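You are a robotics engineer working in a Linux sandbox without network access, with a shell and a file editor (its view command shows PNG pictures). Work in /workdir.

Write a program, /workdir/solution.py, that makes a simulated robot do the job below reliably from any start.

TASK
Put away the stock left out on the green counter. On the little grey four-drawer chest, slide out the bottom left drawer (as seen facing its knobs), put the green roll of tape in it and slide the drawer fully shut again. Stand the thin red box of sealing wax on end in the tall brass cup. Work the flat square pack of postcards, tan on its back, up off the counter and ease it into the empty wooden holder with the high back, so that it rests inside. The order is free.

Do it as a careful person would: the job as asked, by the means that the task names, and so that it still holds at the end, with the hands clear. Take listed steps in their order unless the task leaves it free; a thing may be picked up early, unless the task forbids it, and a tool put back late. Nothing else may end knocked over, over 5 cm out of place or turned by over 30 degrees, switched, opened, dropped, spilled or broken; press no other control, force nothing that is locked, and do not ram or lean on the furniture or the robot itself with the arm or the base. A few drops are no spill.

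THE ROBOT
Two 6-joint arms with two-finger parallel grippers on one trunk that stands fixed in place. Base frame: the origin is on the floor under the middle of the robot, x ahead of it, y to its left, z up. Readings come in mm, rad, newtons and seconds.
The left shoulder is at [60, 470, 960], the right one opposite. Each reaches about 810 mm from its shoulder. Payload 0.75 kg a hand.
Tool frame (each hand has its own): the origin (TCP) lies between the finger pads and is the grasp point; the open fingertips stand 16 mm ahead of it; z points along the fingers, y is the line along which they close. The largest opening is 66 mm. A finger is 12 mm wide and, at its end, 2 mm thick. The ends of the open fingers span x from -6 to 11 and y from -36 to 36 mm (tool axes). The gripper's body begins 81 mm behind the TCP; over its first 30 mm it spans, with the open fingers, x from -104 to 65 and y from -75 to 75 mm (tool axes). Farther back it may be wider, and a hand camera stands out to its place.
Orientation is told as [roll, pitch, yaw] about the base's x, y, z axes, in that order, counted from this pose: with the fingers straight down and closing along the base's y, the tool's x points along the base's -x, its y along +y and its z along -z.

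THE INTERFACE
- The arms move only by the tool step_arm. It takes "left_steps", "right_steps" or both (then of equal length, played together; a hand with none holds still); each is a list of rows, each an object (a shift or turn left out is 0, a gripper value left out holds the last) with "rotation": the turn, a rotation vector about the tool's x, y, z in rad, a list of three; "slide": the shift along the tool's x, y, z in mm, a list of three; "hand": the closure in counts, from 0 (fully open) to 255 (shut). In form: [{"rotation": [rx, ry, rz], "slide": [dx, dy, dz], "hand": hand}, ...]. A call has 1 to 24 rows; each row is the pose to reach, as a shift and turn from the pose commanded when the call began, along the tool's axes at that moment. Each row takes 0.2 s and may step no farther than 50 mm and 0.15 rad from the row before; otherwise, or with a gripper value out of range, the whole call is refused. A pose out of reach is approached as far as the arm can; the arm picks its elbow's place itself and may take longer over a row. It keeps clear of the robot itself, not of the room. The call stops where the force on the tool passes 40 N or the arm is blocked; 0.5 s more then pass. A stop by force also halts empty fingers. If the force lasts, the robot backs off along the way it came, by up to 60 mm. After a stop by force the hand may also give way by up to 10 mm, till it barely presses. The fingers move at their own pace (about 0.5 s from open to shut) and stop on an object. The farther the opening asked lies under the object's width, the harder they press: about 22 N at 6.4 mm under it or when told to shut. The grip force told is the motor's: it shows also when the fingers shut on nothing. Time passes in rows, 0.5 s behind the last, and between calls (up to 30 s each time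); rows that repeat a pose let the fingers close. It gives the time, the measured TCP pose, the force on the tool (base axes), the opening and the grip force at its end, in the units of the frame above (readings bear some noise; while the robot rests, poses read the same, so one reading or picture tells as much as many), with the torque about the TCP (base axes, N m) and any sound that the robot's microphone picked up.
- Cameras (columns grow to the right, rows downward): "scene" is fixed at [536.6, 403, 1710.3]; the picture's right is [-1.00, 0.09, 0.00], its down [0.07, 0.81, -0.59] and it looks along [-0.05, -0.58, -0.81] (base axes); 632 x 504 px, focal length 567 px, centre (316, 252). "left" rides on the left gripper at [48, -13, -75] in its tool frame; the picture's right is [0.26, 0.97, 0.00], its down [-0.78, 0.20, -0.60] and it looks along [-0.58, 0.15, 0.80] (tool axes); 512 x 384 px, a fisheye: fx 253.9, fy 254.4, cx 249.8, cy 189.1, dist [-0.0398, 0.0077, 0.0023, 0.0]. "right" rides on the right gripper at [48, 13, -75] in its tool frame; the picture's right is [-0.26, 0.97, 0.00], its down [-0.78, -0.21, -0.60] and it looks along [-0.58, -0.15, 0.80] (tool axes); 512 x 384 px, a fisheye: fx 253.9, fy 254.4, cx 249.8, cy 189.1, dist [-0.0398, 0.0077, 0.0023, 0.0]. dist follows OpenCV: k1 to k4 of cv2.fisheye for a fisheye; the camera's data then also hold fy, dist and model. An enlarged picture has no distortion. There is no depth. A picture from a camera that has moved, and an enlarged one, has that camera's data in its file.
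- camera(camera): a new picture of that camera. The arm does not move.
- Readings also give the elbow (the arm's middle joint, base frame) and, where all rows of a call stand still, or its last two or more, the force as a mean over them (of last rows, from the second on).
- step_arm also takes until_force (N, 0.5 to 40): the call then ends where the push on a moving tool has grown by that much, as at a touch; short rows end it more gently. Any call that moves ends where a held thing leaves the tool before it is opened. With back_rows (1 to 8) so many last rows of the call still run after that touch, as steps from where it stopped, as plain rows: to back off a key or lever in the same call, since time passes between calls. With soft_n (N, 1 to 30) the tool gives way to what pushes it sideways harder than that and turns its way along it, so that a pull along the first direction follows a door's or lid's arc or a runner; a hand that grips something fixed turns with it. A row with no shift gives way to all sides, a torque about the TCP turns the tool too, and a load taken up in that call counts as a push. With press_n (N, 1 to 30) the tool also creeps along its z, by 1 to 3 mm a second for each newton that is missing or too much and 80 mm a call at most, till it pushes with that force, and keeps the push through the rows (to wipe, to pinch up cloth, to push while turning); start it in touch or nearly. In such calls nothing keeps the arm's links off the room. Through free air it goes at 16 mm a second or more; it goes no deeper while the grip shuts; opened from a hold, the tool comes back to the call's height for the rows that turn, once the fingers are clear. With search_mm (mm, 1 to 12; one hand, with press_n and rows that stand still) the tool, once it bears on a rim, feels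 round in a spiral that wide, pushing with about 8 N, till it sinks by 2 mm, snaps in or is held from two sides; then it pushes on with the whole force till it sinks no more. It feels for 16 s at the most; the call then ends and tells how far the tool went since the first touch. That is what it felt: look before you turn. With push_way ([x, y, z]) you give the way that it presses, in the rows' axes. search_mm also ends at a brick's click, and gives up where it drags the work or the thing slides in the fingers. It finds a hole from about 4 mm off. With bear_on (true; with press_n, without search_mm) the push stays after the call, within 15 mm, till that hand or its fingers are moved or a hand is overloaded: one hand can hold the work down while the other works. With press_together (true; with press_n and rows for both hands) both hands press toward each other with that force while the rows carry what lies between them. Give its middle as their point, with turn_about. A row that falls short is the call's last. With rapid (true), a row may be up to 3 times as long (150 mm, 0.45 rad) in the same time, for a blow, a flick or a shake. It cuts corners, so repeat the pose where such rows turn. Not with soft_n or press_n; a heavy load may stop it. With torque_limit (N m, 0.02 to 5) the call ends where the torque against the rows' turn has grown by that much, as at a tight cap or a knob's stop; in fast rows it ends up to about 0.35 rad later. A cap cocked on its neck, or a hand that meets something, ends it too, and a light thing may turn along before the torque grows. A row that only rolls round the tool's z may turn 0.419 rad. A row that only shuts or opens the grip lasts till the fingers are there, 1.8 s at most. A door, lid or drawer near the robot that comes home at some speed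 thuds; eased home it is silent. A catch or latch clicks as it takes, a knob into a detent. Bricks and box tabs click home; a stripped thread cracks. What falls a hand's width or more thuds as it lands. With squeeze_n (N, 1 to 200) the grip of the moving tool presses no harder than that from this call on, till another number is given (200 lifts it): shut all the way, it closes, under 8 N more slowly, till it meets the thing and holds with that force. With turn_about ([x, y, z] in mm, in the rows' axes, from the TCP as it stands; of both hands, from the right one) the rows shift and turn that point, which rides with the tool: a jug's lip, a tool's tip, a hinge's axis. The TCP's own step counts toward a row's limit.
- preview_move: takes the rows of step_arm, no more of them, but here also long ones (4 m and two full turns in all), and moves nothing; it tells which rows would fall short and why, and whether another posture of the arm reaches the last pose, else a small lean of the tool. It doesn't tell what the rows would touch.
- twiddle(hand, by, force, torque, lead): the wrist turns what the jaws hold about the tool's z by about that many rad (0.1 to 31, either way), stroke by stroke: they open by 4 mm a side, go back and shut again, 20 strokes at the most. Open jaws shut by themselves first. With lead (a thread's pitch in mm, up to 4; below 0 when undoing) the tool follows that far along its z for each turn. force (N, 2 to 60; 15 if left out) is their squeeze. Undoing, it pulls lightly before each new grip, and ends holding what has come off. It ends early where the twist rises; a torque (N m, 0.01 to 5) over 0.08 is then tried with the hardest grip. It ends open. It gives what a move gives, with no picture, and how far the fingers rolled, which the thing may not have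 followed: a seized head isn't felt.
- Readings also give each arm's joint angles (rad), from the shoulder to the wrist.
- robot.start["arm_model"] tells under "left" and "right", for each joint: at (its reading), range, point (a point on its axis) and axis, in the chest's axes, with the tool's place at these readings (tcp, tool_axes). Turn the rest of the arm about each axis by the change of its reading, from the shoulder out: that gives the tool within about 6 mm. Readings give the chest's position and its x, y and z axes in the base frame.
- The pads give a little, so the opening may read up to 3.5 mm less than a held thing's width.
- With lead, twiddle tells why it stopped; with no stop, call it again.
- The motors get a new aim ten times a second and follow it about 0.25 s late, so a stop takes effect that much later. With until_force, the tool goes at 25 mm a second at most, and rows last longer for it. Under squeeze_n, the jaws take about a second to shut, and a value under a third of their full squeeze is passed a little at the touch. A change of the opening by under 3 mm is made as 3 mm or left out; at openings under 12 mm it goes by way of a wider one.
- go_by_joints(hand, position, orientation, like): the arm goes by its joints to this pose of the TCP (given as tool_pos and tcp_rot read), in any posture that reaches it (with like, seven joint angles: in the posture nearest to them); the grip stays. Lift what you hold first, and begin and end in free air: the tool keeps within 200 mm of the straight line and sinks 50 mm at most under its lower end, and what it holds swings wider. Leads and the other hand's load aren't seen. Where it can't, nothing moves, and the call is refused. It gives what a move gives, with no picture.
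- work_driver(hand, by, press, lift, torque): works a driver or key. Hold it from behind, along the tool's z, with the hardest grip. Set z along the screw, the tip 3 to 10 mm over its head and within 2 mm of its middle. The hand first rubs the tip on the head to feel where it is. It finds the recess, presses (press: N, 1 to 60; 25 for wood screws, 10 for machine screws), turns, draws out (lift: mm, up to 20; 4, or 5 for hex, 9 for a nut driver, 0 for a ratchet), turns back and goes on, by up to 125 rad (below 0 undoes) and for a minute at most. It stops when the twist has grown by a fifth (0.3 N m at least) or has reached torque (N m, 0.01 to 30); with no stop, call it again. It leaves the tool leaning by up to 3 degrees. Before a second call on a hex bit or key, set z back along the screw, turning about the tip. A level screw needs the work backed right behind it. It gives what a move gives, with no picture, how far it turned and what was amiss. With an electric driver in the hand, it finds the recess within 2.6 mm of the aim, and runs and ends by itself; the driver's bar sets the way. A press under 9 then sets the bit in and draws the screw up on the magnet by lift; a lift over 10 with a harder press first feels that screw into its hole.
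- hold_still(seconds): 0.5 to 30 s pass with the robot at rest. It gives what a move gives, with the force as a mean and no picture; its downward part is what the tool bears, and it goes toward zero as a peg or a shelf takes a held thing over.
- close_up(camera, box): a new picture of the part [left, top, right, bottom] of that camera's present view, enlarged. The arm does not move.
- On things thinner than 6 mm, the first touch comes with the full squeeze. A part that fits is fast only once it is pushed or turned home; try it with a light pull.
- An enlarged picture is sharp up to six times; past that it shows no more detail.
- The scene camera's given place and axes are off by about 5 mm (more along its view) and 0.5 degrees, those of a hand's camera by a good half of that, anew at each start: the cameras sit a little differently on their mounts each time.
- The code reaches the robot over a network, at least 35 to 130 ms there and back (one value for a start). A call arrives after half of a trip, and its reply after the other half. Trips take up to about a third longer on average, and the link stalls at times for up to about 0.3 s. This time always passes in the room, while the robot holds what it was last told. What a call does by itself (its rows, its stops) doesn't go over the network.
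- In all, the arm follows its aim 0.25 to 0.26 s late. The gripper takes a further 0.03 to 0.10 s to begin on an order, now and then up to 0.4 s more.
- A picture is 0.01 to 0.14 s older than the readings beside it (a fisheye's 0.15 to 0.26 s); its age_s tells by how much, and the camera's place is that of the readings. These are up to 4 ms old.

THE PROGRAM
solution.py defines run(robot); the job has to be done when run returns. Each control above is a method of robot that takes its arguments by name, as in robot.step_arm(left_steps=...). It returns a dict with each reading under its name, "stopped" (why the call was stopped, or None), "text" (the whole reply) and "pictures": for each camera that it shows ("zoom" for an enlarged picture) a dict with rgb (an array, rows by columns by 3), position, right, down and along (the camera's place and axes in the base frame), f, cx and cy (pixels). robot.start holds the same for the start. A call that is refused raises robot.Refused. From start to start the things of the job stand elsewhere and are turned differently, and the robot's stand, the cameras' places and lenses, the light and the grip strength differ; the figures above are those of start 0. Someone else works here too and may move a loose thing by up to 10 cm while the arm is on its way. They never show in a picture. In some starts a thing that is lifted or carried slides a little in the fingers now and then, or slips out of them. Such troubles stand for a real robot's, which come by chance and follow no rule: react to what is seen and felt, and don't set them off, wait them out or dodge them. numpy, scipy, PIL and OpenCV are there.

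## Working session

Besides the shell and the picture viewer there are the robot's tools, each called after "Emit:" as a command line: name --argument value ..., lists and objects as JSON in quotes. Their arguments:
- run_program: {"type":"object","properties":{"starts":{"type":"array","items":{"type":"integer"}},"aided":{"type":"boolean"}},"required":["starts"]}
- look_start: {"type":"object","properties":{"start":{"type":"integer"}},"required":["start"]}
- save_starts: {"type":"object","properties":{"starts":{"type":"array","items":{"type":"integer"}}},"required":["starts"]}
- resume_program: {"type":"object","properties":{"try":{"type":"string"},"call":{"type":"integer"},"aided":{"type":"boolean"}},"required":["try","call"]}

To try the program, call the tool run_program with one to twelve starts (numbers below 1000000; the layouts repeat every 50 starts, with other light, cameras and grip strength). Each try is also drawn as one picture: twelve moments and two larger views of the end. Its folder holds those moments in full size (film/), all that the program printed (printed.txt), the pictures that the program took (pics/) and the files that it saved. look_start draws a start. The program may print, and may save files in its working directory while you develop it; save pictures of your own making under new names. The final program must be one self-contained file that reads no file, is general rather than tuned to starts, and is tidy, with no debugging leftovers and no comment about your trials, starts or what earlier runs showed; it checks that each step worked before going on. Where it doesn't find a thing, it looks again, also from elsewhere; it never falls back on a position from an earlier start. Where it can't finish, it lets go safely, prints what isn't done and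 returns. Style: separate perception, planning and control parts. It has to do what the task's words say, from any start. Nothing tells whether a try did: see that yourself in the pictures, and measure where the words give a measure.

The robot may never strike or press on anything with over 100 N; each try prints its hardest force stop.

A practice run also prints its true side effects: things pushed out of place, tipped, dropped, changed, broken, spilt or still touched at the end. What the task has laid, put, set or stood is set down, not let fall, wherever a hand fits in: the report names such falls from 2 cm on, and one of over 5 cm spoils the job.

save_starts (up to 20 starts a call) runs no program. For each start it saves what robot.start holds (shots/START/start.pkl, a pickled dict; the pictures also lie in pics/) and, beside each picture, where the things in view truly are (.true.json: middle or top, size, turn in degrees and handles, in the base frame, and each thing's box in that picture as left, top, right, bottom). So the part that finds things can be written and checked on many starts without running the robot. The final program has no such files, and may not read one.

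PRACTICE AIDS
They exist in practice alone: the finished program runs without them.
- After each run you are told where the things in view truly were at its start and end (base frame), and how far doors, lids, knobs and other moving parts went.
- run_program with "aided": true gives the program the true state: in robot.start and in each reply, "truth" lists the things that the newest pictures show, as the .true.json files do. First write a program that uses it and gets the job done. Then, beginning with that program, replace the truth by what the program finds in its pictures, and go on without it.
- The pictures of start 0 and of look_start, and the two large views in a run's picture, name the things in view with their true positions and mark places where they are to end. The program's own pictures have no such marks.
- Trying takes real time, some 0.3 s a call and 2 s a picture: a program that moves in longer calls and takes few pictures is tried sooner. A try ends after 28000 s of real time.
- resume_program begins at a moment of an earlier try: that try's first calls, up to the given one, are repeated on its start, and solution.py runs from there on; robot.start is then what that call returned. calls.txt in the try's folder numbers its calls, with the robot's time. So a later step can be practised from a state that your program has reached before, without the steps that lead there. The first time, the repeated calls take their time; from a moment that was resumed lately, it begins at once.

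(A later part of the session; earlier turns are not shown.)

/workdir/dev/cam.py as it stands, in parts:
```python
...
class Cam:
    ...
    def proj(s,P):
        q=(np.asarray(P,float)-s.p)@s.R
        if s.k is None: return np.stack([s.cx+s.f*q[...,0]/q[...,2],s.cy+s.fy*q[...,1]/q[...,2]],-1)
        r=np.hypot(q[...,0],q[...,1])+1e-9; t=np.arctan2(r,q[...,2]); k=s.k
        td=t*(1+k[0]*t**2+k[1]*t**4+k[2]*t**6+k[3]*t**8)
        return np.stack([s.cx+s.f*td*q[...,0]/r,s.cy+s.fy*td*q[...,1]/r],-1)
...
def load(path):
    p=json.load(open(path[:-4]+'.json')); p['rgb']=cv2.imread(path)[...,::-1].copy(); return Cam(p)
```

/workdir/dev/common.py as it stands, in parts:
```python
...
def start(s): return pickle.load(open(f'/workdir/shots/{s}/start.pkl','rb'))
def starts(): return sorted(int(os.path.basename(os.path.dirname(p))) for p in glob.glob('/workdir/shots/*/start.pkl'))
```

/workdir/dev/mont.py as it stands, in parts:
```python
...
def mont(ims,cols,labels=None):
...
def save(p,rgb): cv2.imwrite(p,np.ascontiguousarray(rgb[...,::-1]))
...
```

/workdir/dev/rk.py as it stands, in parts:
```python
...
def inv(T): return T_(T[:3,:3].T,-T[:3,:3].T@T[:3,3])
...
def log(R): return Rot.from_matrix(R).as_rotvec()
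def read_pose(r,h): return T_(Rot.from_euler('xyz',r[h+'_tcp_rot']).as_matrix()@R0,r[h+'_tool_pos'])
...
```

```bash
cd /workdir/dev; cat common.py mont.py mf.py cam.py rk.py
```

```text
import json,pickle,os,glob,numpy as np
def truth(s):
    T={}
    for c in ('scene','left','right'):
        for t in json.load(open(f'/workdir/shots/{s}/pics/000_{c}.true.json'))['things']:
            k=t['name']+('_top' if 'top' in t else '')
            if c!='scene' and k not in T: t=dict(t,onlyhand=True)
            T.setdefault(k,t)
    return T
def start(s): return pickle.load(open(f'/workdir/shots/{s}/start.pkl','rb'))
def starts(): return sorted(int(os.path.basename(os.path.dirname(p))) for p in glob.glob('/workdir/shots/*/start.pkl'))
from common import *
import cv2,sys
def mont(ims,cols,labels=None):
    h=max(i.shape[0] for i in ims); w=max(i.shape[1] for i in ims)
    rows=(len(ims)+cols-1)//cols
    M=np.zeros((rows*h,cols*w,3),np.uint8)
    for k,i in enumerate(ims):
        if i.ndim==2: i=np.dstack([i]*3)
        i=np.ascontiguousarray(i).copy()
        if labels: cv2.putText(i,str(labels[k]),(4,16),0,0.55,(255,255,0),2)
        M[k//cols*h:k//cols*h+i.shape[0],k%cols*w:k%cols*w+i.shape[1]]=i
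    return M
def save(p,rgb): cv2.imwrite(p,np.ascontiguousarray(rgb[...,::-1]))
if __name__=='__main__':
    cam=sys.argv[1]; ss=[int(a) for a in sys.argv[3:]]
    save(sys.argv[2],mont([start(s)['pictures'][cam]['rgb'] for s in ss],3,ss))
import sys,cv2
from mont import *
out=sys.argv[1]; cols=int(sys.argv[2]); sc=float(sys.argv[3])
ims=[cv2.imread(p)[...,::-1] for p in sys.argv[4:]]
ims=[cv2.resize(i,None,fx=sc,fy=sc,interpolation=cv2.INTER_AREA if sc<1 else cv2.INTER_CUBIC) for i in ims]
save(out,mont(ims,cols,[os.path.basename(p)[:-4] for p in sys.argv[4:]]))
import numpy as np, json, cv2
from common import *
from mont import mont, save
class Cam:
    def __init__(s,p):
        s.p=np.array(p['position'],float); R=np.array([p['right'],p['down'],p['along']],float).T
        u,_,vt=np.linalg.svd(R); s.R=u@vt
        s.f=p['f']; s.fy=p.get('fy',p['f']); s.cx=p['cx']; s.cy=p['cy']; s.k=np.array(p['dist']) if p.get('model')=='fisheye' else None
        s.rgb=p.get('rgb')
    def proj(s,P):
        q=(np.asarray(P,float)-s.p)@s.R
        if s.k is None: return np.stack([s.cx+s.f*q[...,0]/q[...,2],s.cy+s.fy*q[...,1]/q[...,2]],-1)
        r=np.hypot(q[...,0],q[...,1])+1e-9; t=np.arctan2(r,q[...,2]); k=s.k
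        td=t*(1+k[0]*t**2+k[1]*t**4+k[2]*t**6+k[3]*t**8)
        return np.stack([s.cx+s.f*td*q[...,0]/r,s.cy+s.fy*td*q[...,1]/r],-1)
    def ray(s,uv):
        uv=np.asarray(uv,float); x=(uv[...,0]-s.cx)/s.f; y=(uv[...,1]-s.cy)/s.fy
        if s.k is None: d=np.stack([x,y,np.ones_like(x)],-1)
        else:
            td=np.hypot(x,y)+1e-9; t=td.copy(); k=s.k
            for _ in range(8): t=td/(1+k[0]*t**2+k[1]*t**4+k[2]*t**6+k[3]*t**8)
            d=np.stack([np.sin(t)*x/td,np.sin(t)*y/td,np.cos(t)],-1)
        d=d@s.R.T
        return d/np.linalg.norm(d,axis=-1,keepdims=True)
    def onz(s,uv,z):
        d=s.ray(uv); return s.p+d*((z-s.p[2])/d[...,2])[...,None]
def load(path):
    p=json.load(open(path[:-4]+'.json')); p['rgb']=cv2.imread(path)[...,::-1].copy(); return Cam(p)
import numpy as np, pickle
from scipy.spatial.transform import Rotation as Rot
R0=np.diag([-1.,1,-1])
def T_(R,p):
    T=np.eye(4); T[:3,:3]=R; T[:3,3]=p; return T
def inv(T): return T_(T[:3,:3].T,-T[:3,:3].T@T[:3,3])
def rv(v): return Rot.from_rotvec(v).as_matrix()
def log(R): return Rot.from_matrix(R).as_rotvec()
def read_pose(r,h): return T_(Rot.from_euler('xyz',r[h+'_tcp_rot']).as_matrix()@R0,r[h+'_tool_pos'])
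def aim(heading,pitch,roll=0.):
    """fingers along heading, pitch below horizontal; roll 0 = bracket up (deg)"""
    return Rot.from_euler('ZY',[heading,pitch-90],degrees=True).as_matrix()@R0@rv([0,0,np.radians(roll)])
class Dev:
    def __init__(s,robot):
        s.robot=robot; s.r=robot.start; s.log=[]; s.truth={}; s.note(robot.start,'start')
    def note(s,r,tag):
        for t in r.get('truth') or []: s.truth[t['name']+('_top' if 'top' in t else '')]=t
        if 'left_tool_pos' in r: s.r=r
        s.log.append(dict(tag=tag,r={k:v for k,v in s.r.items() if k not in('pictures','truth','text')},pics=r.get('pictures',{}),truth=r.get('truth'),text=r['text']))
        return r
    def pose(s,h): return read_pose(s.r,h)
    def rel(s,h,D,hand=None,step=30,turn=0.12,hold=0,**kw):
        v=log(D[:3,:3]); n=max(1,int(np.ceil(max(np.linalg.norm(D[:3,3])/step,np.linalg.norm(v)/turn))))
        if n>22:
            H=T_(rv(v/2),D[:3,3]/2); s.rel(h,H,hand,step,turn); return s.rel(h,inv(H)@D,hand,step,turn,hold,**kw)
        rows=[{'slide':(D[:3,3]*k/n).tolist(),'rotation':(v*k/n).tolist()} for k in range(1,n+1)]
        rows+=[dict(rows[-1]) for _ in range(hold)]
        if hand is not None:
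            for q in rows: q['hand']=int(hand)
        r=s.note(s.robot.step_arm(**{h+'_steps':rows},**kw),'move')
        if r['stopped'] or 'out of reach' in r['text']: print('!',r['stopped'],[l for l in r['text'].split('\n') if 'reach' in l])
        return r
    def go(s,h,T,hand=None,it=2,**kw):
        for k in range(it):
            r=s.rel(h,inv(s.pose(h))@T,hand,**kw)
            if r['stopped']: break
        return r
    def grip(s,h,hand,**kw): return s.note(s.robot.step_arm(**{h+'_steps':[{'hand':int(hand)}]*3},**kw),'grip')
    def pic(s,c,tag='pic'): return s.note(s.robot.camera(camera=c),tag)
    def zoom(s,c,box,tag='zoom'): return s.note(s.robot.close_up(camera=c,box=[int(b) for b in box]),tag)
    def szoom(s,P,rad,tag='szoom'):
        p=s.robot.start['pictures']['scene']; d=np.array(P)-p['position']; z=d@p['along']
        u=p['cx']+p['f']*(d@p['right'])/z; v=p['cy']+p['f']*(d@p['down'])/z; k=p['f']*rad/z
        return s.zoom('scene',[max(0,u-k*1.25),max(0,v-k),min(632,u+k*1.25),min(504,v+k)],tag)
    def dump(s): pickle.dump(s.log,open('log.pkl','wb'))

SIG={'right':1,'left':-1}
def rot(ax,a):
    a=np.asarray(a,float); c,s=np.cos(a),np.sin(a); R=np.zeros(a.shape+(3,3)); i,j=(ax+1)%3,(ax+2)%3
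    R[...,ax,ax]=1; R[...,i,i]=c; R[...,j,j]=c; R[...,j,i]=s; R[...,i,j]=-s; return R
TOOL=np.array([[0,0,1],[0,1,0],[-1,0,0.]])
LO=np.array([-3.054,-1.815,0.035,-3.054,-1.83,-3.054]); HI=np.array([3.054,1.2217,3.106,3.054,2.199,3.054])
LT=199.8
def joints(r,h):
    q=np.array(r[h+'_joint angles'])[[0,1,3,4,5,6]]; q[[0,3,5]]*=SIG[h]; return q
def chain(q,h):
    q=np.asarray(q,float); S=np.array([60,-470.*SIG[h],960])
    A=rot(2,q[...,0]); U=A@rot(1,q[...,1]); E=S+U@[60,0,300.]
    F=U@rot(1,q[...,2]-np.pi/2); W=E+F@[300.,0,0]
    F4=F@rot(0,q[...,3]); F5=F4@rot(1,q[...,4]); R=F5@rot(0,q[...,5])@TOOL
    return S,E,W,R,W+R[...,2]*LT,(A,U,F,F4,F5)
def fk(q,h):
    c=chain(q,h); return T_(c[3],c[4])
def jac(q,h):
    S,E,W,R,P,(A,U,F,F4,F5)=chain(q,h)
    ax=[A[:,2],A[:,1],A[:,1],F[:,0],F4[:,1],F5[:,0]]; pt=[S,S,E,W,W,W]
    return np.array([np.r_[np.cross(a,P-p),a] for a,p in zip(ax,pt)]).T
def ik(T,h,near=None):
    d=T[:3,3]-T[:3,2]*LT-[60,-470.*SIG[h],960]; r=np.hypot(d[0],d[1]); L1=np.hypot(60,300); D=np.hypot(r,d[2])
    c=(D*D-L1*L1-9e4)/(600*L1)
    if abs(c)>1: return None
    b=np.arccos(c); off=np.arctan2(60,300)
    q=np.zeros(6); q[0]=np.arctan2(d[1],d[0]); q[2]=b+off
    q[1]=np.arctan2(r,d[2])-np.arctan2(300*np.sin(b),L1+300*np.cos(b))-off
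    G=(rot(2,q[0])@rot(1,q[1]+q[2]-np.pi/2)).T@T[:3,:3]@TOOL.T
    q[4]=np.arccos(np.clip(G[0,0],-1,1)); q[3]=np.arctan2(G[1,0],-G[2,0]); q[5]=np.arctan2(G[0,1],G[0,2])
    return q

def hand_spheres(gap,h):
    g=gap/2; S=[]
    for s in (1,-1):
        S+=[(2.5,s*(g+1),12,5),(2.5,s*(g+5),-5,10),(0,s*(g+9),-25,16),(14,s*(g+13),-48,17),(-14,s*(g+13),-48,17),(0,s*(g+12),-70,18)]
    S+=[(0,y,-97,26) for y in (-55,-28,0,28,55)]
    S+=[(-45,0,-115,20),(-82,0,-107,33),(50,13*SIG[h],-90,22),(0,0,-135,32),(0,0,-170,35),(0,0,-200,42)]
    return np.array(S,float)
def spheres(q,h,gap=66):
    q=np.atleast_2d(q); S,E,W,R,P,_=chain(q,h); hs=hand_spheres(gap,h)
    C=[P[:,None]+np.einsum('nij,kj->nki',R,hs[:,:3])]; r=[hs[:,3]]
    t=np.linspace(0,0.85,7)[None,:,None]; C.append(E[:,None]*(1-t)+W[:,None]*t); r.append(np.array([50]+[38]*6))
    t=np.linspace(0.3,0.85,4)[None,:,None]; C.append(S*(1-t)+E[:,None]*t); r.append(np.full(4,42))
    return np.concatenate(C,1),np.concatenate(r)
def obstacles(tr,skip=()):
    ch=tr['small drawer chest']['centre']; o=np.array([ch[0],ch[1],860.]); O=[]
    for a,b in (((-255,378,0),(122,730,115)),((10,400,100),(115,700,215)),((-240,-520,300),(-80,-360,456)),((-30,-525,0),(138,-355,35)),((-100,-460,30),(138,-420,456)),((75,-210,0),(186,-150,270)),((120,-110,0),(200,-30,70)),((95,255,0),(145,305,57)),((-320,-580,-800),(230,800,0)),((235,-900,-100),(400,900,900))):
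        a=np.array(a)+o; b=np.array(b)+o; O.append((T_(np.eye(3),(a+b)/2),(b-a)/2))
    O.append((T_(np.eye(3),[-20,0,783]),np.array([200,600,50.])))
    O.append((T_(np.eye(3),[-110,0,1200]),np.array([40,40,400.])))
    for k,half in (('small drawer chest',(78,52,68)),('washi tape roll',(22,22,8)),('sealing wax box',(7,54,23)),('brass cup',(43,43,50)),('postcard box',(63,53,41)),('postcard pack',(50,53,4))):
        if k in skip or k not in tr: continue
        O.append((T_(rot(2,np.radians(tr[k]['yaw'])),tr[k]['centre']),np.array(half,float)))
    return O
def clearance(q,h,O,gap=66,other=None):
    C,r=spheres(q,h,gap); d=np.full(len(C),1e9)
    for T,half in O:
        e=np.abs((C-T[:3,3])@T[:3,:3])-half
        d=np.minimum(d,(np.linalg.norm(np.maximum(e,0),axis=-1)+np.minimum(e.max(-1),0)-r).min(1))
    if other is not None:
        C2,r2=other; d=np.minimum(d,(np.linalg.norm(C[:,:,None]-C2[0][None,None],axis=-1)-r[:,None]-r2).min((1,2)))
    return d
def inlim(q,m=0.06): return q is not None and (q>LO+m).all() and (q<HI-m).all() and q[2]>0.45 and q[4]>0.25
def plan(q0,q1,h,O,other,need=30,rng=np.random.default_rng(0)):
    def line(a,b): return np.linspace(a,b,max(2,int(np.abs(b-a).max()/0.04)+2))
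    need=min(need,clearance(np.array([q0,q1]),h,O,other=other).min()-3)
    def ok(a,b): return clearance(line(a,b),h,O,other=other).min()>need
    if ok(q0,q1): return [q1]
    for k in range(400):
        v=q0+(q1-q0)*rng.uniform(0,1)+rng.normal(size=6)*0.3+[0,-0.3,0,0,0,0]
        if inlim(v) and ok(q0,v) and ok(v,q1): return [v,q1]
class Dev2(Dev):
    def __init__(s,robot):
        s.C={}; super().__init__(robot)
    def note(s,r,tag):
        super().note(r,tag); s.log[-1]['C']={k:v.copy() for k,v in s.C.items()}; return r
    def sync(s,h,T=None):
        T=s.pose(h) if T is None else T
        s.C[h]=T
        return s.note(s.robot.go_by_joints(hand=h,position=T[:3,3].tolist(),orientation=Rot.from_matrix(T[:3,:3]@R0).as_euler('xyz').tolist(),like=s.r[h+'_joint angles']),'sync')
    def send(s,h,Ts,hand=None,tag='move',**kw):
        for i in range(0,len(Ts),24):
            Ci=inv(s.C[h]); rows=[]
            for T in Ts[i:i+24]:
                D=Ci@T; rows.append({'slide':D[:3,3].tolist(),'rotation':log(D[:3,:3]).tolist()})
                if hand is not None: rows[-1]['hand']=int(hand)
            s.C[h]=Ts[i:i+24][-1]
            r=s.note(s.robot.step_arm(**{h+'_steps':rows},**kw),tag)
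            if r['stopped'] or 'out of reach' in r['text']: print('!',r['stopped'],[l for l in r['text'].split('\n') if 'reach' in l]); break
        return r
    def jmove(s,h,qs,hold=0,step=35,**kw):
        Ts=[]; a=ik(s.C[h],h)
        for b in qs:
            Q=np.linspace(a,b,50); c=chain(Q,h)
            dl=np.maximum(np.linalg.norm(np.diff(c[4],axis=0),axis=1)/step,np.linalg.norm(Rot.from_matrix(c[3][:-1].transpose(0,2,1)@c[3][1:]).as_rotvec(),axis=1)/0.13)
            n=max(1,int(np.ceil(dl.max()*49)))
            Ts+=[fk(a+(b-a)*k/n,h) for k in range(1,n+1)]; a=b
        return s.send(h,Ts+[Ts[-1]]*hold,**kw)
    def travel(s,h,q,skip=(),**kw):
        o='left' if h=='right' else 'right'
        p=plan(joints(s.r,h),q,h,obstacles(s.truth,skip),spheres(joints(s.r,o),o))
        if p is None: return None
        return s.jmove(h,p,**kw)
```

```bash
cd /workdir/dev; cat trk.py
```

```text
import numpy as np, cv2, itertools
from rk import *
from cam import Cam
class Shape:
    def __init__(s): s.lines=[]; s.rings=[]; s.walls=[]; s.boxes=[]; s.tubes=[]; s.balls=[]
    def line(s,*P,w=1.):
        for a,b in zip(P,P[1:]): s.lines.append((np.array(a,float),np.array(b,float),w))
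    def rect(s,x0,x1,y0,y1,z,w=1.): s.line((x0,y0,z),(x1,y0,z),(x1,y1,z),(x0,y1,z),(x0,y0,z),w=w)
    def block(s,lo,hi):
        s.boxes.append((np.array(lo,float),np.array(hi,float)))
        for z in (lo[2],hi[2]): s.rect(lo[0],hi[0],lo[1],hi[1],z)
        for x in (lo[0],hi[0]):
            for y in (lo[1],hi[1]): s.line((x,y,lo[2]),(x,y,hi[2]))
    def sample(s,eye,step):
        P=[];D=[]
        for a,b,w in s.lines:
            L=np.linalg.norm(b-a); n=max(1,int(L/step)); t=(np.arange(n)+.5)/n
            P.append(a+(b-a)*t[:,None]); D.append(np.tile((b-a)/L,(n,1)))
        for r,z in s.rings:
            a=np.linspace(0,2*np.pi,max(12,int(6.3*r/step)),endpoint=False)
            P.append(np.c_[r*np.cos(a),r*np.sin(a),z+0*a]); D.append(np.c_[-np.sin(a),np.cos(a),0*a])
        for r,z0,z1 in s.walls:
            d=np.hypot(*eye[:2])
            if d>r:
                n=max(1,int((z1-z0)/step)); z=z0+(z1-z0)*(np.arange(n)+.5)/n
                for a in np.arctan2(eye[1],eye[0])+np.array([1,-1])*np.arccos(r/d):
                    P.append(np.c_[r*np.cos(a)+0*z,r*np.sin(a)+0*z,z]); D.append(np.tile([0,0,1.],(n,1)))
        for c,r in s.balls:
            v=eye-c; v/=np.linalg.norm(v); e=np.cross(v,[0,0,1.]); e/=np.linalg.norm(e); f=np.cross(v,e)
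            a=np.linspace(0,2*np.pi,10,endpoint=False)[:,None]
            P.append(c+r*(e*np.cos(a)+f*np.sin(a))); D.append(f*np.cos(a)-e*np.sin(a))
        return np.concatenate(P),np.concatenate(D)
    def hides(s,P,eye):
        d=eye-P; d=np.where(np.abs(d)<1e-6,1e-6,d); hid=np.zeros(len(P),bool)
        for lo,hi in s.boxes:
            a=(lo+.4-P)/d; b=(hi-.4-P)/d
            hid|=np.maximum(np.minimum(a,b).max(1),0)<np.minimum(np.maximum(a,b).min(1),1)
        for r,z0,z1 in s.tubes:
            A=(d[:,:2]**2).sum(1); B=(P[:,:2]*d[:,:2]).sum(1); disc=B*B-A*((P[:,:2]**2).sum(1)-r*r)
            for sg in (1,-1):
                t=(-B+sg*np.sqrt(np.maximum(disc,0)))/A; z=P[:,2]+t*d[:,2]
                hid|=(disc>0)&(t>0)&(t<1)&(z>z0)&(z<z1-.3)
        return hid
def shapes():
    S={k:Shape() for k in ('chest','holder','pack','wax','cup','tape','counter')}
    S['chest'].block((-36,-78,0),(36,78,135))
    S['chest'].balls=[(np.array([-46.8,y,z]),5.8) for y in (-38,38) for z in (34.5,100)]
    S['pack'].block((-52.5,-50,0),(52.5,50,7)); S['wax'].block((-7,-54,0),(7,54,46))
    h=S['holder']; h.rect(-62.5,62.5,-52.5,52.5,0); h.rect(-62.5,62.5,48.5,52.5,82.5)
    h.line((-62.5,48.5,30),(-62.5,-52.5,30),(62.5,-52.5,30),(62.5,48.5,30))
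    for x in (-62.5,62.5): h.line((x,-52.5,0),(x,-52.5,30)); h.line((x,52.5,0),(x,52.5,82.5)); h.line((x,48.5,30),(x,48.5,82.5))
    h.boxes=[(np.array(a,float),np.array(b,float)) for a,b in (((-62.5,-52.5,0),(62.5,52.5,30)),((-62.5,48.5,0),(62.5,52.5,82.5)))]
    c=S['cup']; c.rings=[(43,0),(42.5,100)]; c.walls=[(43,0,100)]; c.tubes=[(41.5,0,100)]
    t=S['tape']; t.rings=[(21.6,0),(21.6,15),(14.6,15)]; t.walls=[(21.6,0,15)]; t.tubes=[(21,0,15),(15.2,0,15)]
    S['counter'].line((0,700,0),(0,-580,0),(550,-580,0),(550,370,0))
    return S
SH=shapes()
FINGER=np.array([(x,u,z) for xs,us,z in (((-6,11),(0,3),16),((-17,21),(0,19),-20),((-31,33),(0,28),-52),((-24,26),(0,27),-81)) for x in xs for u in us],float)
def finger_mask(cam,Ttool,gap,grow=5):
    m=np.zeros(cam.rgb.shape[:2],np.uint8); t=np.linspace(0,1,8)[:,None,None,None]
    for sd in (1,-1):
        P=FINGER*[1,sd,1]+[0,sd*gap/2,0]
        for k in range(0,12,4):
            Q=P[k:k+8]; Q=(Q[None,:,None]*t+Q[None,None]*(1-t)).reshape(-1,3)
            u=cam.proj(Q@Ttool[:3,:3].T+Ttool[:3,3])
            cv2.fillConvexPoly(m,cv2.convexHull(np.clip(u,-2000,2000).astype(np.int32)),1)
    if cam.k is not None:
        y,x=np.mgrid[:m.shape[0],:m.shape[1]]; m[np.hypot(x-cam.cx,y-cam.cy)>255]=1
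    m[:2]=m[-2:]=1; m[:,:2]=m[:,-2:]=1
    return cv2.dilate(m,np.ones((2*grow+1,)*2,np.uint8))>0
def channels(rgb):
    g=np.log(rgb.astype(np.float32)+15)
    return np.dstack([g.mean(2),2.0*(g[...,0]-g[...,1]),1.0*(g[...,2]-(g[...,0]+g[...,1])/2)])
def edge_maps(ch,spread):
    ch=cv2.GaussianBlur(ch,(0,0),0.9); gx=cv2.Sobel(ch,cv2.CV_32F,1,0)/8; gy=cv2.Sobel(ch,cv2.CV_32F,0,1)/8
    xx,xy,yy=(gx*gx).sum(2),(gx*gy).sum(2),(gy*gy).sum(2); ang=.5*np.arctan2(2*xy,xx-yy); mag=np.sqrt((xx+yy+np.hypot(xx-yy,2*xy))/2)
    y,x=np.mgrid[:mag.shape[0],:mag.shape[1]].astype(np.float32); c,s=np.cos(ang),np.sin(ang)
    e=(mag>=cv2.remap(mag,x+c,y+s,1))&(mag>=cv2.remap(mag,x-c,y-s,1))&(mag>0.03); M=[]
    for k in range(12):
        d=cv2.distanceTransform((~(e&(np.cos(2*(ang-k*np.pi/12))>np.cos(2*0.25)))).astype(np.uint8),cv2.DIST_L2,3)
        m=np.exp(-.5*(d/spread)**2); M.append(m-cv2.blur(m,(41,41)))
    return np.array(M)
def moved(cam,D):
    c=Cam.__new__(Cam); c.__dict__.update(cam.__dict__); c.p=cam.p+cam.R@D[:3]; c.R=cam.R@rv(D[3:]); return c
def visible(cam,mask,poses):
    out=[]
    for k,T in poses.items():
        Ti=inv(T); eye=Ti[:3,:3]@cam.p+Ti[:3,3]
        P,D=SH[k].sample(eye,max(2,np.linalg.norm(eye)/cam.f*5)*(3 if k=='counter' else 1)); P=P@T[:3,:3].T+T[:3,3]; D=D@T[:3,:3].T
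        u=cam.proj(P); ok=(u>=0).all(1)&(u<np.array(mask.shape[::-1])-1).all(1)&((P-cam.p)@cam.R[:,2]>5)
        ok[ok]=~mask[u[ok,1].astype(int),u[ok,0].astype(int)]
        for j,U in poses.items():
            Ui=inv(U); ok&=~SH[j].hides(P@Ui[:3,:3].T+Ui[:3,3],Ui[:3,:3]@cam.p+Ui[:3,3])
        out.append((P[ok],D[ok],np.full(ok.sum(),k)))
    return [np.concatenate(a) for a in zip(*out)]
def normals(cam,P,D):
    u=cam.proj(P); t=cam.proj(P+D*.5)-u; t/=np.linalg.norm(t,axis=-1,keepdims=True)+1e-9
    return u,np.stack([-t[...,1],t[...,0]],-1)
def profiles(ch,u,n,L):
    s=np.arange(-L-3,L+3.01,.5); t=n[:,::-1]*[1,-1]; acc=0
    for o in (-1.5,0,1.5):
        g=(u+o*t)[:,None]+s[None,:,None]*n[:,None]; g=g.astype(np.float32)
        acc=acc+cv2.remap(ch,g[...,0],g[...,1],cv2.INTER_LINEAR,borderMode=cv2.BORDER_REPLICATE)/3
    k=np.arange(-4,5)*.5; k=k*np.exp(-.5*(k/.7)**2); k/=(k*np.arange(-4,5)*.5).sum()
    m=np.linalg.norm(cv2.filter2D(acc,-1,k[None].astype(np.float32)),axis=2)
    a,b,c=m[:,5:-7],m[:,6:-6],m[:,7:-5]; pk=(b>a)&(b>=c)
    return s[6:-6]+.25*(a-c)/np.minimum(a-2*b+c,-1e-9)*pk,np.where(pk,b,0)
def refine(cam0,ch,mask,poses,d0,sig,reach=(8,5,3,2)):
    d=d0.copy()
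    for L in reach:
        cam=moved(cam0,d); P,D,K=visible(cam,mask,poses)
        if len(P)<10: return d,0,None,None
        u,n=normals(cam,P,D); off,st=profiles(ch,u,n,L+2); q=st**2/(st**2+.04**2)
        J=np.stack([((moved(cam0,d+e).proj(P)-u)*n).sum(1)/e.sum() for e in np.diag([.1]*3+[1e-3]*3)],1)
        x=np.zeros(6)
        for sg in np.geomspace(L/2,max(L/4,.7),4):
            r=off-(J@x)[:,None]; p=q*np.exp(-.5*(r/sg)**2); i=p.argmax(1); a=np.arange(len(P)); w=p[a,i]/(p[a,i]+.15)/1.5**2
            H=J.T@(J*w[:,None])+np.diag(sig**-2.); x=np.linalg.solve(H,J.T@(w*off[a,i])-d/sig**2)
        d=d+x
    return d,p[a,i],H,K
def locate(cam,mask,poses,sig=np.array([12,12,12,.08,.08,.08])):
    ch=channels(cam.rgb); M=edge_maps(ch,3.5); P,D,K=visible(cam,mask&False,poses); P=P[::2];D=D[::2]
    g=np.radians(np.arange(-9,9.1,1.2)); G=np.array(list(itertools.product(g,g,g[::1][2:-2]))); u,n=normals(cam,P,D)
    b=np.round(np.arctan2(n[:,1],n[:,0])/np.pi*12).astype(int)%12
    J=np.stack([(moved(cam,e).proj(P)-u)/1e-3 for e in np.eye(6)[3:]*1e-3],-1)
    U=np.round(u+np.einsum('pij,gj->gpi',J,G)).astype(int); M[:,mask]=0
    sc=M[b,np.clip(U[...,1],0,mask.shape[0]-1),np.clip(U[...,0],0,mask.shape[1]-1)].sum(1); best=None
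    for k in range(4):
        i=sc.argmax(); r=refine(cam,ch,mask,poses,np.r_[0,0,0,G[i]],sig); sc[np.abs(G-G[i]).max(1)<.03]=-1e9
        if best is None or np.sum(r[1])>np.sum(best[1]): best=r
    return best
NAMES={'chest':('small drawer chest',90),'holder':('postcard box',0),'pack':('postcard pack',90),'wax':('sealing wax box',0),'cup':('brass cup',0),'tape':('washi tape roll',0)}
def true_poses(tr,ch0=None):
    P={}
    for k,(n,a) in NAMES.items():
        t=tr.get(n) or tr.get(n+'_top')
        if t: c=t.get('centre',t.get('top')); P[k]=T_(rot(2,np.radians(t['yaw']+a)),[c[0],c[1],860])
    pk=ch0 if ch0 is not None else P['pack'][:3,3]+[288,139,0]
    P['counter']=T_(np.eye(3),[pk[0]-320,pk[1],860]); return P
def draw(cam,mask,poses,sc=1):
    im=cv2.resize(cam.rgb,None,fx=sc,fy=sc,interpolation=cv2.INTER_CUBIC); P,D,K=visible(cam,mask,poses)
    for u in (cam.proj(P)+.5)*sc-.5: cv2.circle(im,tuple(np.round(u).astype(int)),1 if sc>1 else 0,(255,0,255),-1)
    for c in cv2.findContours(mask.astype(np.uint8),cv2.RETR_LIST,cv2.CHAIN_APPROX_SIMPLE)[0]: cv2.polylines(im,[(c*sc).astype(np.int32)],True,(0,160,255),1)
    return im
```

View /workdir/start0/pics/000_scene.png

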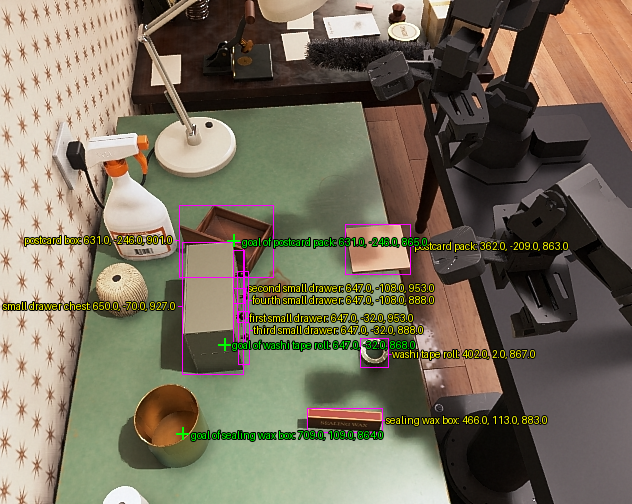

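```bash
cd /workdir; ls runs/005_start8 runs/005_start8/pics runs/006_start8/pics | head -150; cat shots/0/pics/000_scene.true.json | head -c 3000; python3 -c "
import pickle
L=pickle.load(open('runs/007_start8/log.pkl','rb'))
print(L[3]['text']); print(L[3]['r'].keys())
"
```

```text
runs/005_start8:
calls.txt
film
film.png
log.pkl
pics
printed.txt
solution.py

runs/005_start8/pics:
000_left.json
000_left.png
000_right.json
000_right.png
000_scene.json
000_scene.png
002_zoom.json
002_zoom.png
003_zoom.json
003_zoom.png
004_zoom.json
004_zoom.png
005_zoom.json
005_zoom.png
006_zoom.json
006_zoom.png
010_zoom.json
010_zoom.png
011_right.json
011_right.png
014_zoom.json
014_zoom.png
015_right.json
015_right.png
019_zoom.json
019_zoom.png
020_right.json
020_right.png
023_zoom.json
023_zoom.png
024_right.json
024_right.png
029_right.json
029_right.png
031_right.json
031_right.png
034_right.json
034_right.png
036_right.json
036_right.png
038_right.json
038_right.png
040_right.json
040_right.png
044_right.json
044_right.png
047_right.json
047_right.png
048_zoom.json
048_zoom.png
051_right.json
051_right.png
052_zoom.json
052_zoom.png

runs/006_start8/pics:
000_left.json
000_left.png
000_right.json
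000_right.png
000_scene.json
000_scene.png
003_left.json
003_left.png
004_right.json
004_right.png
005_scene.json
005_scene.png
008_scene.json
008_scene.png
010_right.json
010_right.png
013_right.json
013_right.png
016_right.json
016_right.png
019_right.json
019_right.png
022_right.json
022_right.png
024_right.json
024_right.png
028_right.json
028_right.png
031_right.json
031_right.png
034_right.json
034_right.png
036_right.json
036_right.png
039_right.json
039_right.png
043_right.json
043_right.png
064_right.json
064_right.png
068_right.json
068_right.png
072_right.json
072_right.png
075_right.json
075_right.png
077_right.json
077_right.png
080_right.json
080_right.png
083_right.json
083_right.png
087_right.json
087_right.png
089_right.json
089_right.png
092_right.json
092_right.png
095_right.json
095_right.png
098_right.json
098_right.png
119_right.json
119_right.png
122_right.json
122_right.png
125_right.json
125_right.png
128_right.json
128_right.png
131_right.json
131_right.png
133_right.json
133_right.png
136_right.json
136_right.png
139_right.json
139_right.png
142_right.json
142_right.png
144_right.json
144_right.png
147_right.json
147_right.png
{"time_s": 0.0, "things": [{"name": "third small drawer", "centre": [647.0, -32.0, 888.0], "handles": [[604.0, -32.0, 895.0]], "moves": "slides", "axis": [-1.0, 0.0, 0.0], "now": 0.0, "shut_open": [0.0, 50.0], "box": [238, 311, 249, 364]}, {"name": "washi tape roll", "centre": [402.0, 2.0, 867.0], "size": [44.0, 42.0, 15.0], "yaw": -132.0, "tilt": 0, "foot_top_z": [860.0, 875.0], "box": [360, 338, 388, 367]}, {"name": "third small drawer tray", "top": [647.0, -32.0, 868.0], "size": [60.0, 56.0], "yaw": -90.0}, {"name": "sealing wax box", "centre": [466.0, 113.0, 883.0], "size": [14.0, 108.0, 46.0], "yaw": -99.0, "tilt": 0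, "foot_top_z": [860.0, 906.0], "box": [307, 408, 382, 432]}, {"name": "brass cup", "top": [709.0, 109.0, 864.0], "size": [60.0, 60.0], "yaw": 98.0}, {"name": "postcard pack", "centre": [362.0, -209.0, 863.0], "size": [100.0, 7.0, 105.0], "yaw": -90.0, "tilt": 90, "foot_top_z": [860.0, 867.0], "box": [345, 224, 410, 274]}, {"name": "postcard box", "top": [631.0, -246.0, 865.0], "size": [110.0, 90.0], "yaw": -29.0}, {"name": "second small drawer", "centre": [647.0, -108.0, 953.0], "handles": [[604.0, -108.0, 960.0]], "moves": "slides", "axis": [-1.0, 0.0, 0.0], "now": 0.0, "shut_open": [0.0, 50.0], "box": [233, 250, 244, 303]}, {"name": "first small drawer", "centre": [647.0, -32.0, 953.0], "handles": [[604.0, -32.0, 960.0]], "moves": "slides", "axis": [-1.0, 0.0, 0.0], "now": 0.0, "shut_open": [0.0, 50.0], "box": [233, 288, 245, 343]}, {"name": "small drawer chest", "centre": [650.0, -70.0, 927.0], "size": [156.0, 72.0, 135.0], "yaw": -90.0, "tilt": 0, "foot_top_z": [860.0, 995.0], "box": [182, 242, 243, 374]}, {"name": "postcard box", "centre": [631.0, -246.0, 901.0], "size": [125.0, 105.0, 82.0], "yaw": -29.0, "tilt": 0, "foot_top_z": [860.0, 942.0], "box": [179, 205, 273, 277]}, {"name": "fourth small drawer", "centre": [647.0, -108.0, 888.0], "handles": [[604.0, -108.0, 895.0]], "moves": "slides", "axis": [-1.0, 0.0, 0.0], "now": 0.0, "shut_open": [0.0, 50.0], "box": [237, 271, 248, 322]}, {"name": "add key", "centre": [593.0, 347.0, 965.0], "handles": [[593.0, 347.0, 969.0]], "moves": "slides", "axis": [0.0, 0.0, -1.0], "now": -0.0, "shut_open": [0.0, 3.0]}]}clock: 3.7
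left_tool_pos: [230.2, 327.0, 1097.0]
left_tcp_rot: [0.003, -0.152, -0.349]
left_ft_force: [4.7, -6.3, 7.5]
left_wrist_torque: [0.11, 0.28, 0.04]
left_opening: 66.0
left_grip_force: 0.0
left_joint angles: [0.754, -0.536, 0.0, 1.953, -0.063, 1.587, 0.4]
left_elbow: [-14.1, 540.0, 1248.1]
right_tool_pos: [263.0, -121.6, 1126.4]
right_tcp_rot: [-0.014, 0.005, -0.002]
right_ft_force: [-0.5, -1.0, 2.2]
right_wrist_torque: [0.01, 0.06, 0.03]
right_opening: 66.0
right_grip_force: 0.1
right_joint angles: [1.044, 0.201, 0.0, 1.086, -0.002, 1.869, 1.044]
right_elbow: [119.9, -368.0, 1242.2]
left joints allow a turn about the tool's z of: [3.316, -2.618]
chest position: [-0.0, -0.1, 959.9]
chest axes: [[1.0, 0.0, 0.0], [0.0, 1.0, 0.0], [0.0, 0.0, 1.0]]
dict_keys(['stopped', 'clock', 'left_tool_pos', 'left_tcp_rot', 'left_ft_force', 'left_wrist_torque', 'left_opening', 'left_grip_force', 'left_joint angles', 'left_elbow', 'right_tool_pos', 'right_tcp_rot', 'right_ft_force', 'right_wrist_torque', 'right_opening', 'right_grip_force', 'right_joint angles', 'right_elbow', "left joints allow a turn about the tool's z of", 'chest position', 'chest axes'])
```

```bash
cd /workdir/dev; python3 mf.py /tmp/a.png 3 1 ../runs/005_start8/pics/{011,015,020,024,044,047}_right.png
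```

```text
(no output)
```

View /tmp/a.png

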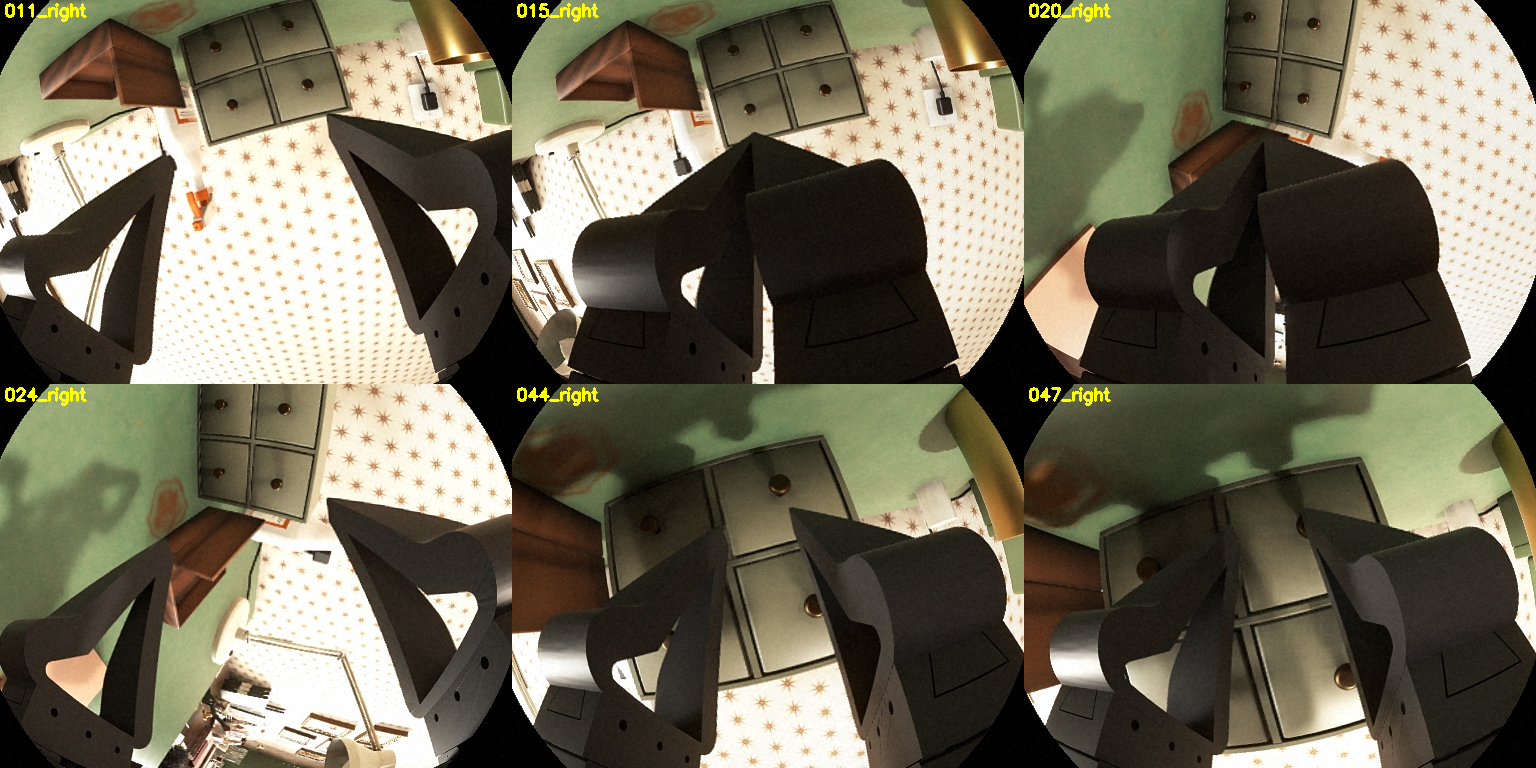

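```bash
cd /workdir/dev; cat > /tmp/tri.py <<'E'
import sys; sys.path.insert(0,'/workdir/dev')
from trk import *
import pickle
from scipy.optimize import least_squares
L=pickle.load(open('/workdir/runs/005_start8/log.pkl','rb'))
def toolcam(e,h='right'):
    p=dict(e['pics'][h]); c=Cam(p); T=read_pose(e['r'],h); Ti=inv(T)
    c.p=Ti[:3,:3]@c.p+Ti[:3,3]; c.R=Ti[:3,:3]@c.R; return c
c=toolcam(L[26]); print(c.p,c.R.T, L[26]['r']['right_opening'],L[30]['r']['right_opening'])
def px(x,y,second=False): return np.array([(x+.5)/3-.5,((y-882*second)+.5)/3-.5+90])
pts={'tipnear':[(66,1,px(981,72)),(66,-1,px(503,195)),(33,1,px(857,980,1)),(33,-1,px(607,1044,1))],
'tipfar':[(66,1,px(988,142)),(66,-1,px(522,250)),(33,1,px(862,1045,1)),(33,-1,px(628,1102,1))],
'holebottom':[(66,1,px(1258,692)),(66,-1,px(402,790)),(33,1,px(1083,1630,1)),(33,-1,px(539,1686,1))],
's1':[(66,1,px(1454,566)),(66,-1,px(163,715)),(33,-1,px(301,1629,1))],
's2':[(66,1,px(1371,666)),(66,-1,px(265,781)),(33,1,px(1196,1562,1)),(33,-1,px(410,1692,1))],
's3':[(66,1,px(1309,731)),(66,-1,px(352,827)),(33,1,px(1147,1637,1)),(33,-1,px(495,1733,1))]}
for k,v in pts.items():
    f=lambda p: np.concatenate([c.proj([p[0],s*(g/2+p[1]),p[2]])-u for g,s,u in v])
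    r=least_squares(f,[0,0,0.]); print(k,r.x.round(1),r.fun.round(1))
# mean image over starts, undistorted about nominal
for h in ('right','left'):
    A=[]
    for s in starts():
        st=start(s); p=st['pictures'][h]; A.append([p['f'],p['fy'],p['cx'],p['cy'],*p['dist'],st[h+'_opening']])
    A=np.array(A); print(h,A.mean(0).round(3),A.std(0).round(3))
E
python3 /tmp/tri.py
```

```text
[ 47.84082112  13.03835084 -74.15839293] [[-2.56048112e-01  9.66663732e-01  7.71045746e-04]
 [-7.76540923e-01 -2.05213571e-01 -5.95710992e-01]
 [-5.75693981e-01 -1.53129423e-01  8.03198493e-01]] 66.0 33.0
tipnear [ 9.5  0.7 17.2] [-0.3  1.  -0.7 -1.2  0.4  0.5  0.  -0.4]
tipfar [ 2.3 -0.6 12.5] [-0.5 -0.5 -0.5 -0.6  0.5  1.   0.3  0.1]
holebottom [-16.    7.8 -56.6] [-0.   0.1  0.2 -0.5  0.1  0.6 -0.2 -0.3]
s1 [ 13.    9.4 -62.9] [-0.3  0.7  0.8 -0.3 -1.1 -0.5]
s2 [ -5.4  14.6 -60. ] [ 3.  -7.4  6.  -3.7  1.1 13.3 -0.7 -5.4]
s3 [-16.4  12.5 -61. ] [ 2.4 -4.6  4.  -2.4  0.1  8.7 -1.1 -3.4]Traceback (most recent call last):
  File "/tmp/tri.py", line 23, in <module>
    for s in starts():
             ^^^^^^
NameError: name 'starts' is not defined
```

```bash
cd /workdir/dev; cat > /tmp/tri2.py <<'E'
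import sys; sys.path.insert(0,'/workdir/dev')
from trk import *
from common import *
from mont import *
for h in ('right','left'):
    A=[]
    for s in starts():
        st=start(s); p=st['pictures'][h]; c=Cam(p); Ti=inv(read_pose(st,h))
        A.append([p['f'],p['fy'],p['cx'],p['cy'],*p['dist'],st[h+'_opening'],*(Ti[:3,:3]@c.p+Ti[:3,3]),*(Ti[:3,:3]@c.R[:,2])])
    A=np.array(A); print(h,A.mean(0).round(3),'\n',A.std(0).round(3))
ims=[]
for s in (0,1,2,3,4,5):
    for h in ('right','left'): ims.append(start(s)['pictures'][h]['rgb'])
save('/tmp/a.png',mont(ims,4))
E
python3 /tmp/tri2.py
```

```text
right [ 2.5390e+02  2.5440e+02  2.4980e+02  1.8910e+02 -4.0000e-02  8.0000e-03
  2.0000e-03  0.0000e+00  6.5973e+01  4.8281e+01  1.2687e+01 -7.4593e+01
 -5.7700e-01 -1.5300e-01  8.0300e-01] 
 [0.    0.    0.    0.    0.    0.    0.    0.    0.063 0.614 0.46  0.318
 0.001 0.001 0.001]
left [ 2.5390e+02  2.5440e+02  2.4980e+02  1.8910e+02 -4.0000e-02  8.0000e-03
  2.0000e-03  0.0000e+00  6.5973e+01  4.8212e+01 -1.2822e+01 -7.3534e+01
 -5.7700e-01  1.5300e-01  8.0300e-01] 
 [0.    0.    0.    0.    0.    0.    0.    0.    0.063 0.367 0.275 0.359
 0.001 0.001 0.001]
```

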